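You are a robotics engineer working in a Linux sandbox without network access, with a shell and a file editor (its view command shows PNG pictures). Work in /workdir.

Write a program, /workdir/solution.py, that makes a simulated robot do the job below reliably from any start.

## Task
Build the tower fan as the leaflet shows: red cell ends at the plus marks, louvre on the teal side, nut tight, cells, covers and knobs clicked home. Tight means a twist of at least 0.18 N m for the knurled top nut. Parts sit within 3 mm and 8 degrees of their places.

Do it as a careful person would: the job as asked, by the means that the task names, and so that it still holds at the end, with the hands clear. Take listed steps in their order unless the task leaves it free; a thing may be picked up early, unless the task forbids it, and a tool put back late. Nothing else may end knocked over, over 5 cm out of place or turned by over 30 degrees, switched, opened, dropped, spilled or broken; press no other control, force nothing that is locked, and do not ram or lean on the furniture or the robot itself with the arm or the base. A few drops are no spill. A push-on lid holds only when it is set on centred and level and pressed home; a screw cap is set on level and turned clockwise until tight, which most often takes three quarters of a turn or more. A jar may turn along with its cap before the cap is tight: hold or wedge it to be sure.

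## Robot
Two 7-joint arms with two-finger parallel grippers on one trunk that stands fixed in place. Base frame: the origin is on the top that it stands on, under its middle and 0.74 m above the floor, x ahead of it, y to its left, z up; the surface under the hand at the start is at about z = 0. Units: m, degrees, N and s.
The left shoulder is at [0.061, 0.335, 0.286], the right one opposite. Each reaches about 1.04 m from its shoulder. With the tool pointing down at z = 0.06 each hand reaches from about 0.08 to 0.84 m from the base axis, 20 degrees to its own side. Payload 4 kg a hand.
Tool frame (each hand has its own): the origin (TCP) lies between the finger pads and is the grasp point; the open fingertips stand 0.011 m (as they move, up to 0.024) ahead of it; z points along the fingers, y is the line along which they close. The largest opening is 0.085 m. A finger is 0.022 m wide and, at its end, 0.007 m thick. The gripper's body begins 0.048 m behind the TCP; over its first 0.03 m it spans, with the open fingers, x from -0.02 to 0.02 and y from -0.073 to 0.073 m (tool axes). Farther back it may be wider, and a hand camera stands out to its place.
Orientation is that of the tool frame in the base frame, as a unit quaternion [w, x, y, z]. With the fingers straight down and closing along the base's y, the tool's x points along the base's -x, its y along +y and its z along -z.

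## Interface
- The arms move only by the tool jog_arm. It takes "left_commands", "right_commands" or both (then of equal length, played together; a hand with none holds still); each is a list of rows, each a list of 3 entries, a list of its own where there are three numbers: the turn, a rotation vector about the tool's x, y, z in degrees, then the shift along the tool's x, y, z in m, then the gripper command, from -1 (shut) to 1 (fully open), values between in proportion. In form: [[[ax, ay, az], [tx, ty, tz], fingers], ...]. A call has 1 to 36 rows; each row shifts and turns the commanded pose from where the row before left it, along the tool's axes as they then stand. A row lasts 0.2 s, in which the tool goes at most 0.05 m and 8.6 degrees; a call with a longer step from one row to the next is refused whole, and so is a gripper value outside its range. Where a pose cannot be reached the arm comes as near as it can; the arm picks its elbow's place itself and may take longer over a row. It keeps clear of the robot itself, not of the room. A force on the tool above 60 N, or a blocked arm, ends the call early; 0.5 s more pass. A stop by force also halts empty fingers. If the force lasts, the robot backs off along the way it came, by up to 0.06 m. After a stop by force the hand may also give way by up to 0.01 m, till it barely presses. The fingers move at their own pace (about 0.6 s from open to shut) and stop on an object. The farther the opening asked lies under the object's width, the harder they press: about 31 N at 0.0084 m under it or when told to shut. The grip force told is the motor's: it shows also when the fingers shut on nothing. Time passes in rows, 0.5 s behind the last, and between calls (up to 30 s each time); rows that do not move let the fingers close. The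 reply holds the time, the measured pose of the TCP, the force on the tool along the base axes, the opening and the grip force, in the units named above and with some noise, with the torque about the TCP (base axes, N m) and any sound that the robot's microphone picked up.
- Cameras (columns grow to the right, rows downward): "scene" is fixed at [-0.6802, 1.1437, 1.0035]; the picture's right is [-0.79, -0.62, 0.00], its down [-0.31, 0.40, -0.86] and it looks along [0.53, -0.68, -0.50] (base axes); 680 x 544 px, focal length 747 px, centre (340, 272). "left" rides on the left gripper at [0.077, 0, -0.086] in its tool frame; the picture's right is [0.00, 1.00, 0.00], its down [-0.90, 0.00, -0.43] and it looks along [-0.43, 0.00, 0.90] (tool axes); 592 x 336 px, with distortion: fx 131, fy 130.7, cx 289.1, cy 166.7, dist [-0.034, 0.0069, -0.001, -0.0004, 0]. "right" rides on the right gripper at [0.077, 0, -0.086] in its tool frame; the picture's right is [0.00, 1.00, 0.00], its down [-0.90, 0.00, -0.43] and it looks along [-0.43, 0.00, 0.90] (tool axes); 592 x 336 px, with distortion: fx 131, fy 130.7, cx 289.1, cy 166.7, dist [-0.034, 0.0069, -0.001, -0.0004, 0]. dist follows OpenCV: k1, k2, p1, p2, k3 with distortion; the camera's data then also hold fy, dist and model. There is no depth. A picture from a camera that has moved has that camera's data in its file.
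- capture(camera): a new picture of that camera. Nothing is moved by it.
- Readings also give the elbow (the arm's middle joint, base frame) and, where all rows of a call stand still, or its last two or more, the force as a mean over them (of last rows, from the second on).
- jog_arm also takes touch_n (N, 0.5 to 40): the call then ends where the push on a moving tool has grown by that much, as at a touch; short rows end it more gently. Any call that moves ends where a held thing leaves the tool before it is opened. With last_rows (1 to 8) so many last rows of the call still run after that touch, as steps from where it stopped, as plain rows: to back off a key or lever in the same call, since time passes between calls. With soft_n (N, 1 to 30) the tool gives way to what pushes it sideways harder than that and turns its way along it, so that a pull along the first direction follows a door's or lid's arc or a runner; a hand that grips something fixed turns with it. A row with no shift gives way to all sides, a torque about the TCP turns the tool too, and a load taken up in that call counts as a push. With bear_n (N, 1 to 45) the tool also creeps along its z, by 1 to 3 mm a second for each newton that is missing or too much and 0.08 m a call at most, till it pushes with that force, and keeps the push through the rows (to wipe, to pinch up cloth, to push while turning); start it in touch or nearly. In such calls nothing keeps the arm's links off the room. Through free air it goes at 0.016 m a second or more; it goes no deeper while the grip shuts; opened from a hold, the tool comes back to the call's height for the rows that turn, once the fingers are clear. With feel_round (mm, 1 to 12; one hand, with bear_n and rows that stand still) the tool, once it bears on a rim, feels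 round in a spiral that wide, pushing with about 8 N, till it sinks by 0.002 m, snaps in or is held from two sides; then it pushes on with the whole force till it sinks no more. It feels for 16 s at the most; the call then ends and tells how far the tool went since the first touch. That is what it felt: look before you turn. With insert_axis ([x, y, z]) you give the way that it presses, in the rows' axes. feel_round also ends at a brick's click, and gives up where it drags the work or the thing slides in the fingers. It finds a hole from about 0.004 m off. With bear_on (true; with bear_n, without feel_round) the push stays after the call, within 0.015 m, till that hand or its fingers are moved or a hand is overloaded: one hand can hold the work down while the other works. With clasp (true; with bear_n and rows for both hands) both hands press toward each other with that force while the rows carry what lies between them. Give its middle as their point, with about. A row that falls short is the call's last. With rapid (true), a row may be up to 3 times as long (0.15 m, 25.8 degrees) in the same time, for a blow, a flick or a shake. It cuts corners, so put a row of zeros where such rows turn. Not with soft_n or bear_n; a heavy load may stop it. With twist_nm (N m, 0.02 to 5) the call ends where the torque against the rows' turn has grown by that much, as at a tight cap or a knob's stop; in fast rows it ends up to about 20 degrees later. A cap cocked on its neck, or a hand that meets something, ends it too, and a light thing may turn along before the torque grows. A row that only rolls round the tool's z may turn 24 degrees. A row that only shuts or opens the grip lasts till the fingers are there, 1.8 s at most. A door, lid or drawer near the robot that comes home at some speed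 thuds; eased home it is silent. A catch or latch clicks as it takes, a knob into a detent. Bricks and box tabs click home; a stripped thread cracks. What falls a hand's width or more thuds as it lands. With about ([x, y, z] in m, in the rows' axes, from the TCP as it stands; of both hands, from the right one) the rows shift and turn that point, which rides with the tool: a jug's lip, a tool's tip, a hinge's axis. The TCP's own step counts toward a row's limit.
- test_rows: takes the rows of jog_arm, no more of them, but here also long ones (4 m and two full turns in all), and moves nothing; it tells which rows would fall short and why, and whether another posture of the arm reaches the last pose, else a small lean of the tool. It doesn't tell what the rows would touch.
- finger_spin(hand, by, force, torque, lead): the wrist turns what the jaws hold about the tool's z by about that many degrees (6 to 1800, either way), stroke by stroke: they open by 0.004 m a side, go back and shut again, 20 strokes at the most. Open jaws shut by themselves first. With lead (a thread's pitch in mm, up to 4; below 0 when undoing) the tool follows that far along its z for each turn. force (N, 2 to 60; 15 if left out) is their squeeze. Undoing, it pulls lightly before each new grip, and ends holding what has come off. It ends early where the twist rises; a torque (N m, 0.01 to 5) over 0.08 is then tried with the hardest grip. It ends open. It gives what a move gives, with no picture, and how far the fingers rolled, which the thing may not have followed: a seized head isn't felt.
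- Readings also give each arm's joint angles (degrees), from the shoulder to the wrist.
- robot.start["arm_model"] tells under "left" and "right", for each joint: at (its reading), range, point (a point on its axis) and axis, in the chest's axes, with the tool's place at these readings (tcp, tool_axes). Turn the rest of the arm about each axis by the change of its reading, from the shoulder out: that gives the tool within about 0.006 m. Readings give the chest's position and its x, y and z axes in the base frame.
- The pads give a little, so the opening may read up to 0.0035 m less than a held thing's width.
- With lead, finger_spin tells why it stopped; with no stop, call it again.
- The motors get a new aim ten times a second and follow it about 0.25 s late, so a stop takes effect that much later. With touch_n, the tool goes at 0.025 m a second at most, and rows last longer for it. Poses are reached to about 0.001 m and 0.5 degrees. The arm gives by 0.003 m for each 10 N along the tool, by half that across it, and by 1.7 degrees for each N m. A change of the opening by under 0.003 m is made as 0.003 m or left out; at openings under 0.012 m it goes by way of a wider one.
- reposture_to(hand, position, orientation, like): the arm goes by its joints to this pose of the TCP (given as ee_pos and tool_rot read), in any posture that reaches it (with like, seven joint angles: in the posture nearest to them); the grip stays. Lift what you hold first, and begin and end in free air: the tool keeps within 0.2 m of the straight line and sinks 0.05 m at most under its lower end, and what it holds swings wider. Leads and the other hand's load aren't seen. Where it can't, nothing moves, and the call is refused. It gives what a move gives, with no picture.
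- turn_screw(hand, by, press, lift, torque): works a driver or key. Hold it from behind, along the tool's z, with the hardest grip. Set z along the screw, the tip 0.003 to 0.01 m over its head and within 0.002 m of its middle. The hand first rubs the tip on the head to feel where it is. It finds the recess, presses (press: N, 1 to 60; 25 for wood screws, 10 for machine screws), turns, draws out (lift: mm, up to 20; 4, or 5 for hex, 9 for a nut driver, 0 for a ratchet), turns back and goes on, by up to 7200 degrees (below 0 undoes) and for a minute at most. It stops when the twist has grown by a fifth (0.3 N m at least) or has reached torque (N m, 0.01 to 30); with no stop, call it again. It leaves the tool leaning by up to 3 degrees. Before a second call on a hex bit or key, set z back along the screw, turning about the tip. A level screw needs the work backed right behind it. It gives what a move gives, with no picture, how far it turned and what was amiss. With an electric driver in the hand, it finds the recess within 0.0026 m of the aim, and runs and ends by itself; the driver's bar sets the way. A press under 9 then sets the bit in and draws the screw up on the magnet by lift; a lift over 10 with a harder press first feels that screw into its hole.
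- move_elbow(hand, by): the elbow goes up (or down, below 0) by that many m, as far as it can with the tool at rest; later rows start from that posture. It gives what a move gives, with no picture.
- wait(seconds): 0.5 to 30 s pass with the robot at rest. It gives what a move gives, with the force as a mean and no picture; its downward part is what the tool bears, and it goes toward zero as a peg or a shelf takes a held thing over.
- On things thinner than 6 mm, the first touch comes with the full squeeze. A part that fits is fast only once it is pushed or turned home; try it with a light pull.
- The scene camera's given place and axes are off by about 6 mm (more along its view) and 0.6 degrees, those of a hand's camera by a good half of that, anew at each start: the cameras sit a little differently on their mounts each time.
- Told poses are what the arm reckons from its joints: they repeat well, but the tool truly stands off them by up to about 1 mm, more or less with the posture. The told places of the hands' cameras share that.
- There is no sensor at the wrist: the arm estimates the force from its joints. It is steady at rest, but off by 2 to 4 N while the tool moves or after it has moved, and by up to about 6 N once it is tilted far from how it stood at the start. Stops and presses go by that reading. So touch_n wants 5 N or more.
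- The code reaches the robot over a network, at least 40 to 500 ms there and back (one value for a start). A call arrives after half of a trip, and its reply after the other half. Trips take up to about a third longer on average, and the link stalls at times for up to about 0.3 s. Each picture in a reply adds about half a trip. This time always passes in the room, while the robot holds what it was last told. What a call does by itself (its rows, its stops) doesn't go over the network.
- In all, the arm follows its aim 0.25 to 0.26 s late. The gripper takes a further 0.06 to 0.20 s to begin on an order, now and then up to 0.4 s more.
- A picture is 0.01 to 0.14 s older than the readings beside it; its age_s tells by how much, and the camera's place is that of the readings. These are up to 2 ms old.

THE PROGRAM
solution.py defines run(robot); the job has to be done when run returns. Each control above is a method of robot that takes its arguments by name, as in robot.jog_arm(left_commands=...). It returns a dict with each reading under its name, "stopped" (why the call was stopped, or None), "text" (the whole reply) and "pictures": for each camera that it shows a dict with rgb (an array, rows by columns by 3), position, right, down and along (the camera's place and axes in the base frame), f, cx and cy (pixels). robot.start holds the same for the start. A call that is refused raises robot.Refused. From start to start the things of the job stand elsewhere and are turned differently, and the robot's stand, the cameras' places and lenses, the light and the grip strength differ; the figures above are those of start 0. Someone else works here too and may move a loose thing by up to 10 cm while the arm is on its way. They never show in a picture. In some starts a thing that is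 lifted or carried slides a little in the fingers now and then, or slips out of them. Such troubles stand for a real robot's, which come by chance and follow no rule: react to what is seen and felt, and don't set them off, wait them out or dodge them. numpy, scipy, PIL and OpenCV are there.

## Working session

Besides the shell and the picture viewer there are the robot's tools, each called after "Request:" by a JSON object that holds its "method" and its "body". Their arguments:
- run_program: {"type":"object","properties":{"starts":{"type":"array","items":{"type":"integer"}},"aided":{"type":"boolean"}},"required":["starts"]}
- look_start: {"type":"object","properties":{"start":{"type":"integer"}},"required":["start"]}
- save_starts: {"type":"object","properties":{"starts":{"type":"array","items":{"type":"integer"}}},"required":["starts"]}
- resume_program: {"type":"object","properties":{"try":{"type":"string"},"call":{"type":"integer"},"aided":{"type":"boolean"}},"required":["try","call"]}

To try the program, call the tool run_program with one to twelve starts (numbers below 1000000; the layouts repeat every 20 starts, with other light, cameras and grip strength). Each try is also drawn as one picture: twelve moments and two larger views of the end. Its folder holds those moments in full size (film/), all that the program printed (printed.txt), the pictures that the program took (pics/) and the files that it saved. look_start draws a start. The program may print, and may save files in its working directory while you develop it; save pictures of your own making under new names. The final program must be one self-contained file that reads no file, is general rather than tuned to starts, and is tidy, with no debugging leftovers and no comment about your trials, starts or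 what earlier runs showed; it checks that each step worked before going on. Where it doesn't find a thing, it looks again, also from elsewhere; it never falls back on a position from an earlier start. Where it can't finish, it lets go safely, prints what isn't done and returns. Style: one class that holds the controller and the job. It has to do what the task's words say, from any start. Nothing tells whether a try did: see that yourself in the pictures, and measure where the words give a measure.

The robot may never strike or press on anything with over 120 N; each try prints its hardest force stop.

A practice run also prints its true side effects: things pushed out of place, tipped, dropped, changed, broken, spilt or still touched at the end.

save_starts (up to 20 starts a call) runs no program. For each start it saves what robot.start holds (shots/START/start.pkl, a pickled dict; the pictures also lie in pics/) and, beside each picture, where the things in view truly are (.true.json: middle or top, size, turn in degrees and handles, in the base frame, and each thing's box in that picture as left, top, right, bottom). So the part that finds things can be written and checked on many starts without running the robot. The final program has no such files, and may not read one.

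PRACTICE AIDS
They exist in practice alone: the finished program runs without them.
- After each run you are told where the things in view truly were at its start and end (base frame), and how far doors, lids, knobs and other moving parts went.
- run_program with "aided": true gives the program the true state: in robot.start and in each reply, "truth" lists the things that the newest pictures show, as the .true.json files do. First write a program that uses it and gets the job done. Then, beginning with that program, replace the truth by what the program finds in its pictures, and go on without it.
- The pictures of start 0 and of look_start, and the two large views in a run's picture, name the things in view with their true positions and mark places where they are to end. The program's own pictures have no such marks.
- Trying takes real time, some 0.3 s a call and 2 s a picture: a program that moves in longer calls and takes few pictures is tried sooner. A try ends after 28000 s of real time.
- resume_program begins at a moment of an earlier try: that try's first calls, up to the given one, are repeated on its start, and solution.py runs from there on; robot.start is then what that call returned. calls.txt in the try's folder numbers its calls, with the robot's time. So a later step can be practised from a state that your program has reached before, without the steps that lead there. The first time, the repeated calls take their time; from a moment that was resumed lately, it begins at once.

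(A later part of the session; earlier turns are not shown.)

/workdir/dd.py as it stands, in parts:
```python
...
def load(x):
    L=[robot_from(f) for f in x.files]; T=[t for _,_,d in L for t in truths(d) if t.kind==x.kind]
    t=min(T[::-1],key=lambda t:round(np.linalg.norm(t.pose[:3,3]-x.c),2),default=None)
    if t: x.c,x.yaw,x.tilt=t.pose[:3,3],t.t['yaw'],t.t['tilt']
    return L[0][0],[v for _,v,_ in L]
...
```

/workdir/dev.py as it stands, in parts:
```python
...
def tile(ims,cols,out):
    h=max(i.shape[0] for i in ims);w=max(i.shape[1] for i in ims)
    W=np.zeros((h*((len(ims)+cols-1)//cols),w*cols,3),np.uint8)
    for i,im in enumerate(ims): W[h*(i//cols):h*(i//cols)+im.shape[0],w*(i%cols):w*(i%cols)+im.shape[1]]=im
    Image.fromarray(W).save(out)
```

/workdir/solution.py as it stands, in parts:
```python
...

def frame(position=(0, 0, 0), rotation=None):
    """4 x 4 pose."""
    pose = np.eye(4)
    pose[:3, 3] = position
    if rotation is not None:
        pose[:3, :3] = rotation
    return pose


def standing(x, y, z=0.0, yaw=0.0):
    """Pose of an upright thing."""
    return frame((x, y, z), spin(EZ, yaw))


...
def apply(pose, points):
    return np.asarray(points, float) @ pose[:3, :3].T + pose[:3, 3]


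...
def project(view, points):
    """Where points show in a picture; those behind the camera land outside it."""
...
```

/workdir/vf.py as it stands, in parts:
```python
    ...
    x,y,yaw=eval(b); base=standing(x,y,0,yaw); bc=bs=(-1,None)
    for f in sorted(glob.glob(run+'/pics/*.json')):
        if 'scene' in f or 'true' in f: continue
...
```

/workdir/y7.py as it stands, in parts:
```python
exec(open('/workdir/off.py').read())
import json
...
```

View /workdir/v/a.png

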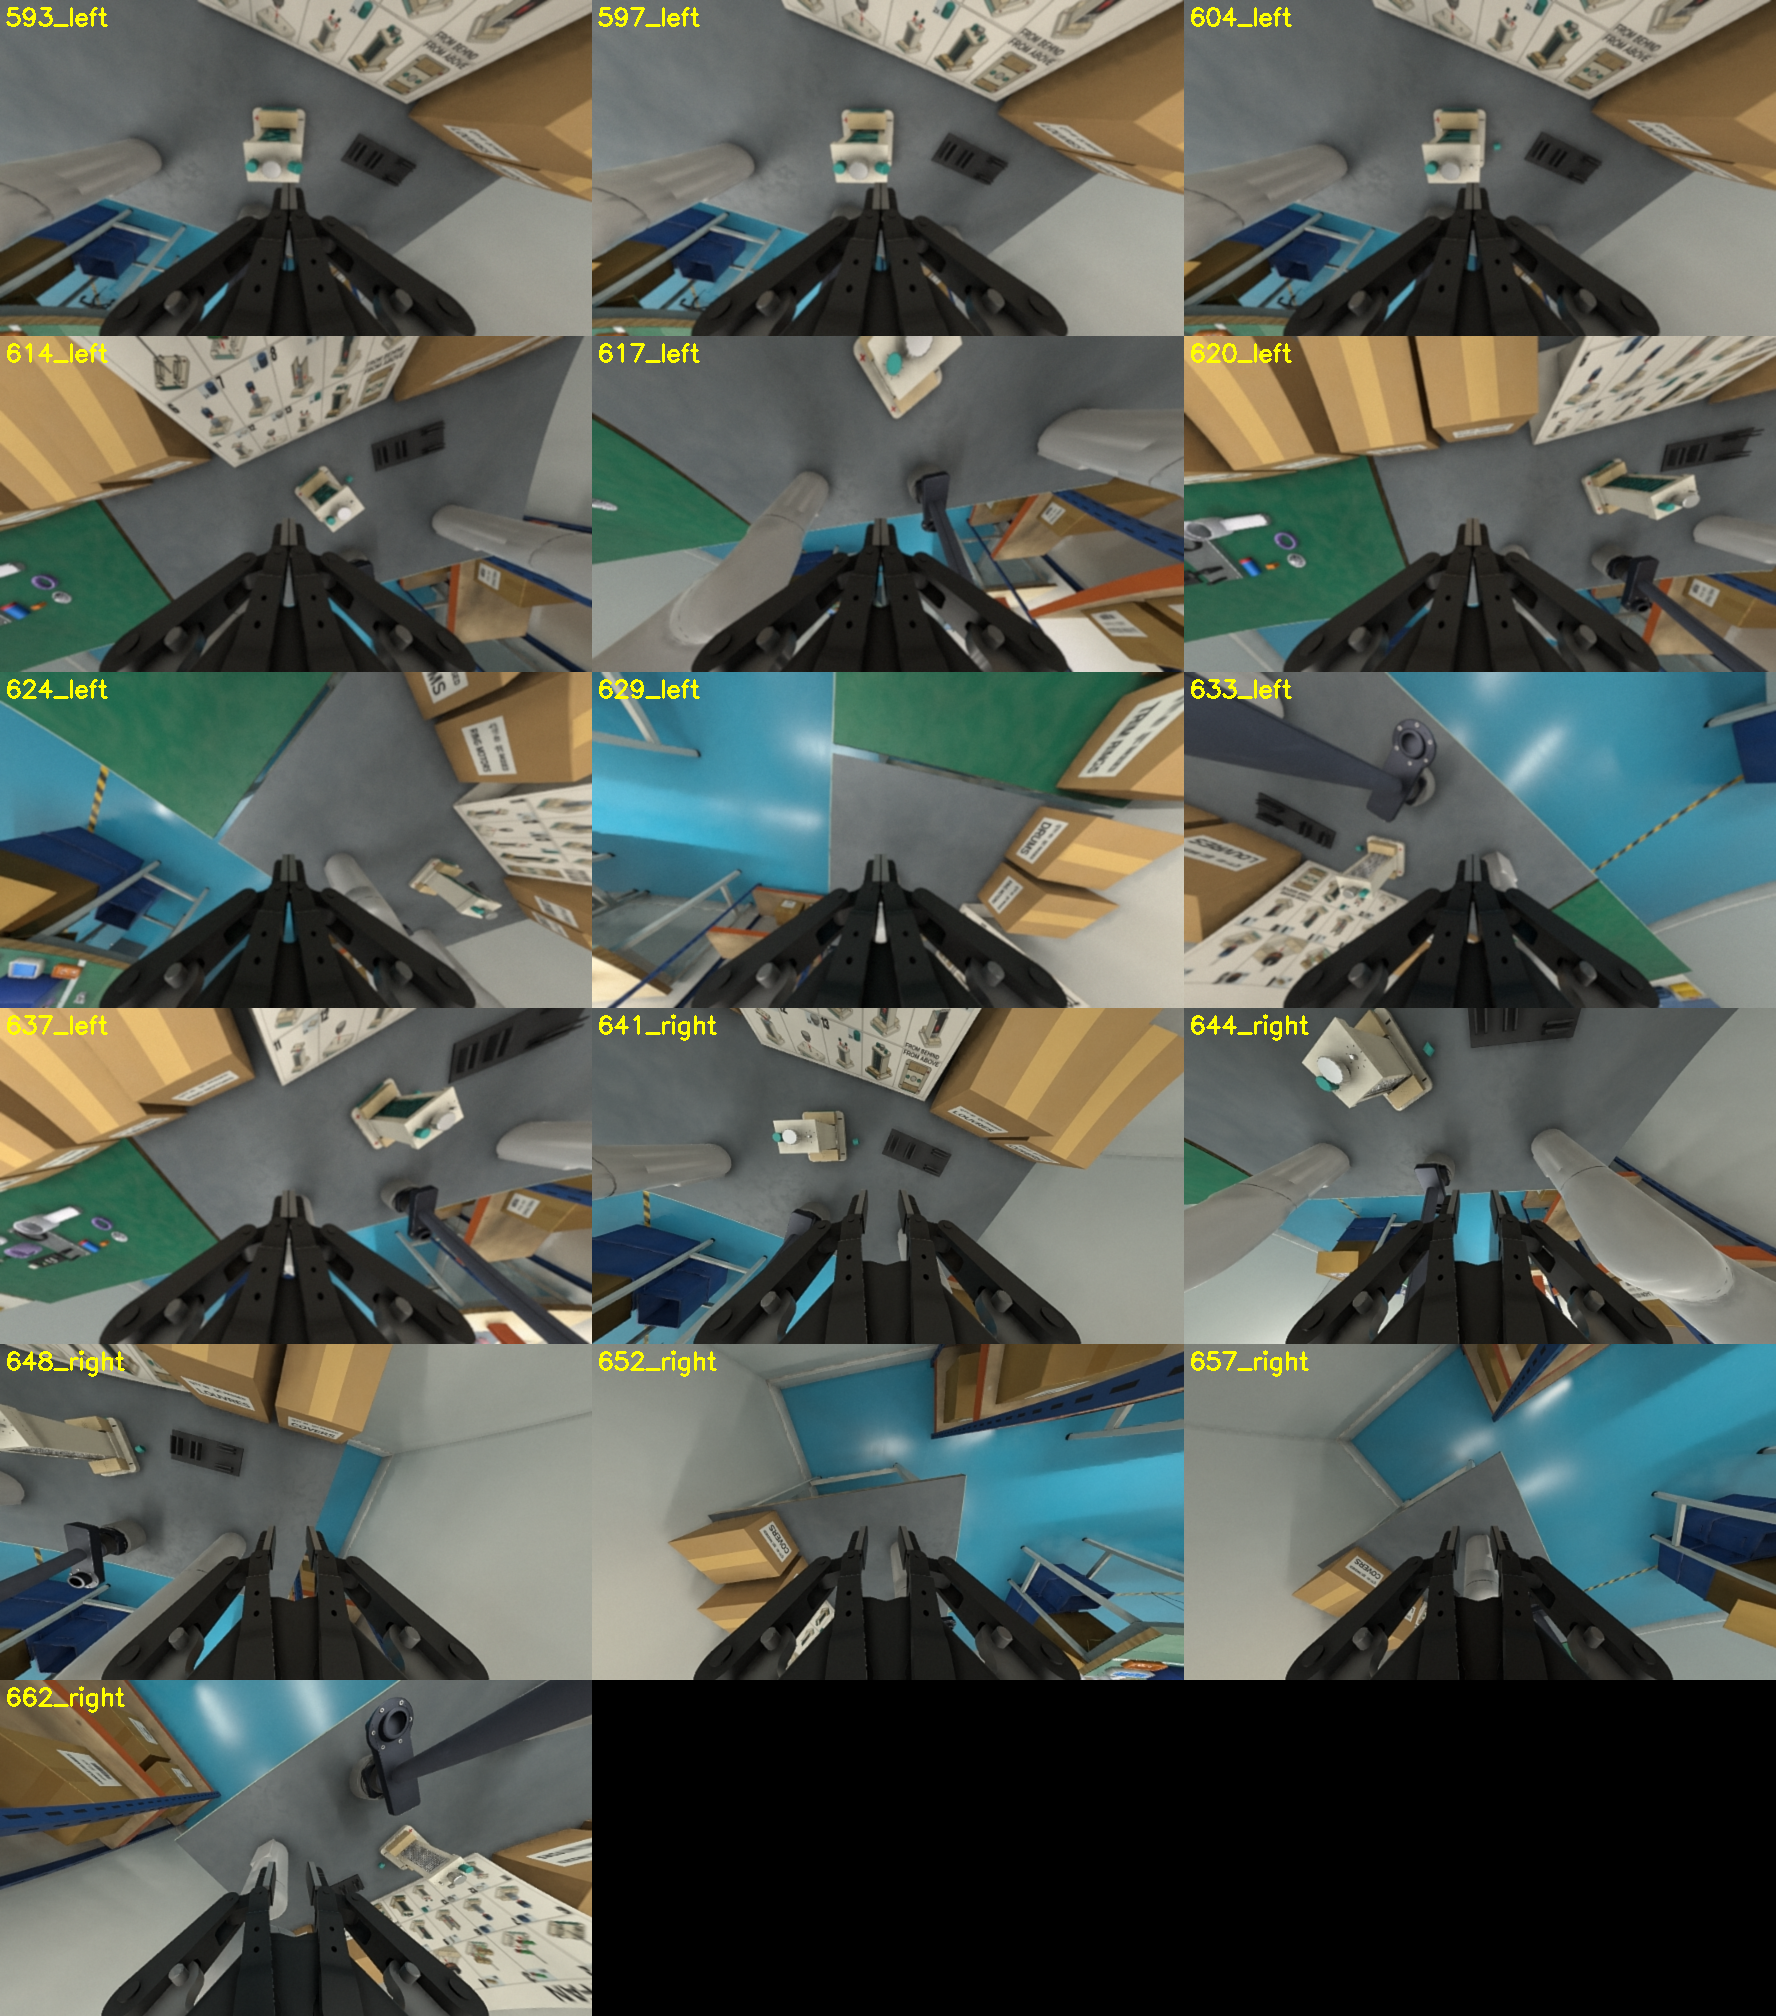

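```bash
cd /workdir && export OMP_NUM_THREADS=1 && ls runs/046_start232/pics | grep png | awk -F_ '$1>=500 && $1<=604' | tr '\n' ' '; cat > /tmp/z.py <<'E'
exec(open('/workdir/off.py').read())
import json,os
run='runs/046_start232'; base=standing(.251,.043,0,118); A=[]
fs=sorted(f for f in glob.glob(run+'/pics/*.json') if 'true' not in f and 'scene' not in f and 515<=int(os.path.basename(f).split('_')[0])<=604)
for f in fs:
    j=json.load(open(f)); v=SimpleNamespace(pose=frame(j['position'],np.column_stack([j[k] for k in ('right','down','along')])),lens=(j['f'],j['fy'],j['cx'],j['cy'],*j['dist']))
    im=np.array(Image.open(f[:-4]+'png').convert('RGB'))
    c=project(v,apply(base,[[0,0,.14]]))[0]
    p=cv2.resize(cv2.getRectSubPix(im,(110,110),tuple(map(float,c+(0,10)))),(440,440),interpolation=cv2.INTER_CUBIC)
    cv2.putText(p,os.path.basename(f)[:-5],(5,25),0,.8,(255,255,0),2); A.append(p)
tile(A,4,'v/a.png')
E
python /tmp/z.py; sed -n 1985,2054p solution.py; grep -n "knob" solution.py
```

```text
510_right.png 535_left.png 544_left.png 547_left.png 560_left.png 568_left.png 577_left.png 580_left.png 593_left.png 597_left.png 604_left.png                     costs.append(cost - 100 * room + 10 * np.linalg.norm((start + NUDGE * along)[:2] - OPEN_MIDDLE))
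        hand, path = self.approach(part, paths, costs, 0)
        self.forget(part)
        self.jog(hand, raised(path[-2], -3 * MM), touch_n=6, pace=0.002)
        self.jog(hand, shifted(self.aim[hand], path[-1][:3, 3] - path[-2][:3, 3]), touch_n=10, pace=0.004)
        self.jog(hand, blend(self.aim[hand], path[-2], 0.2))
        self.move(hand, raised(self.aim[hand], HOVER), pace=0.015)

    def move_base(self):
        """Carries the base to the nearest place that gives the hands room round it. False if that cannot be done."""
        if not self.plan(self.base, [raised(self.base.pose, LEEWAY)], KINDS["base"].grips):
            return False
        places = self.free_places(self.base, -0.01)[0]
        apart = np.linalg.norm(places - self.base.pose[:2, 3], axis=1)
        places = places[np.argsort(apart)][np.sort(apart) > 0.015][::3]
        for limit, (x, y) in itertools.product((AMPLE, CRAMPED), places):
            goal = standing(x, y, LEEWAY, yaw_of(self.base.pose))
            if self.has_room(goal, limit) and self.take([self.base], [goal]):
                self.roomy = goal
                self.set_down([goal])
                return True
        return False

    def fetch(self, step):
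        """Takes up a part for a step, in a grip in which it can be built in."""
        for limit in np.linspace(CRAMPED, AMPLE, 4):
            parts = [thing for thing in self.things if thing.kind == step.kind and not thing.step]
            if not parts:
                raise Setback(f"the {step.name} is not to be seen")
            parts = [part for part in parts if part.askew or part.host is self.base] or parts
            seat = raised(self.base.pose @ step.seat, step.release)
            steady = [part for part in parts if part.kind in dict(RACKED) or nearest_rest(part)[1] < 5]
            if self.take(steady, [seat]):
                return
            if self.has_room(self.base.pose, limit) or not self.move_base():
                self.bring_out(parts, seat)
                self.find_lost_parts([])
        raise Setback(f"no grip suits the {step.name}")

    # ------------------------------------------------------------ building a part in

    def line_up(self, step):
        """Brings the part in hand to just over its way in, by sight. Gives the height at which the hand is clear."""
        hold, hand = self.held, self.held.hand
        for _ in range(3):
            way = self.carry_to([raised(self.base.pose @ step.seat, step.release)])
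            seat = inverse(self.base.pose) @ raised(way.poses[-1], -step.release) @ hold.in_hand
            view = self.look(hand)
            if self.check_hold(view) & self.check_host(self.base, view):
                break
        else:
            raise Setback("the base keeps moving")
        goal = raised(self.base.pose @ seat, step.entry + 6 * MM) @ inverse(hold.in_hand)
        for _ in range(3):
            self.move(hand, raised(goal, max(self.aim[hand][2, 3] - goal[2, 3], 0)))
            if not self.jog(hand, goal, touch_n=10, rest=2):
                early = self.load_pose()[2, 3] - (self.base.pose @ seat)[2, 3] - step.entry
                hold.grasped = inverse(self.tool(hand)) @ raised(self.load_pose(), -early)
                self.move(hand, raised(self.aim[hand], 8 * MM), rest=2)
            view = self.look(hand)
            if not self.check_hold(view) & self.check_host(self.base, view):
                raise Setback("the part and the base are no longer lined up")
            goal = raised(self.base.pose @ seat, step.entry + 6 * MM) @ inverse(hold.in_hand)
            length, angle = gap(self.aim[hand], goal)
            if length < 2.5 * MM and angle < 1.5:
                break
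        self.move(hand, goal, rest=1)
        return way.poses[0][2, 3]

    def insert(self, step):
403:    "knob": Kind("teal", [peg(14.8, (-7, 7))], ROUND, grips(16, -4, (0,), LEANS[:7]), [UP, ON_END, OVER]),
491:    make_step("first knob", "knob", (26.1, 0, 146.5), 9, 4.5, push=CLICK, spot=(2, 0)),
492:    make_step("second knob", "knob", (-26.1, 0, 146.5), 9, 4.5, push=CLICK, spot=(-2, 0)),
509:    A knob jams unless the fingertips lie flat on it; a panel may wedge between them if it is in line with their gap.
512:    if step.kind == "knob":
1100:PLAIN_FACES = {"cover": (EZ, (33, 11, 11)), "knob": (EZ, (3.5, 3.5, 7)), "nut": (EZ, (6, 6, 10)),
1289:SEARCH_ORDER = ("cover", "plate", "cell", "drum", "motor", "knob", "side", "louvre", "mesh", "nut")
2082:        force, pace = {"cell": (5.5, 0.001), "knob": (FIRM, 0.004)}.get(step.kind, (8, 0.004))
```

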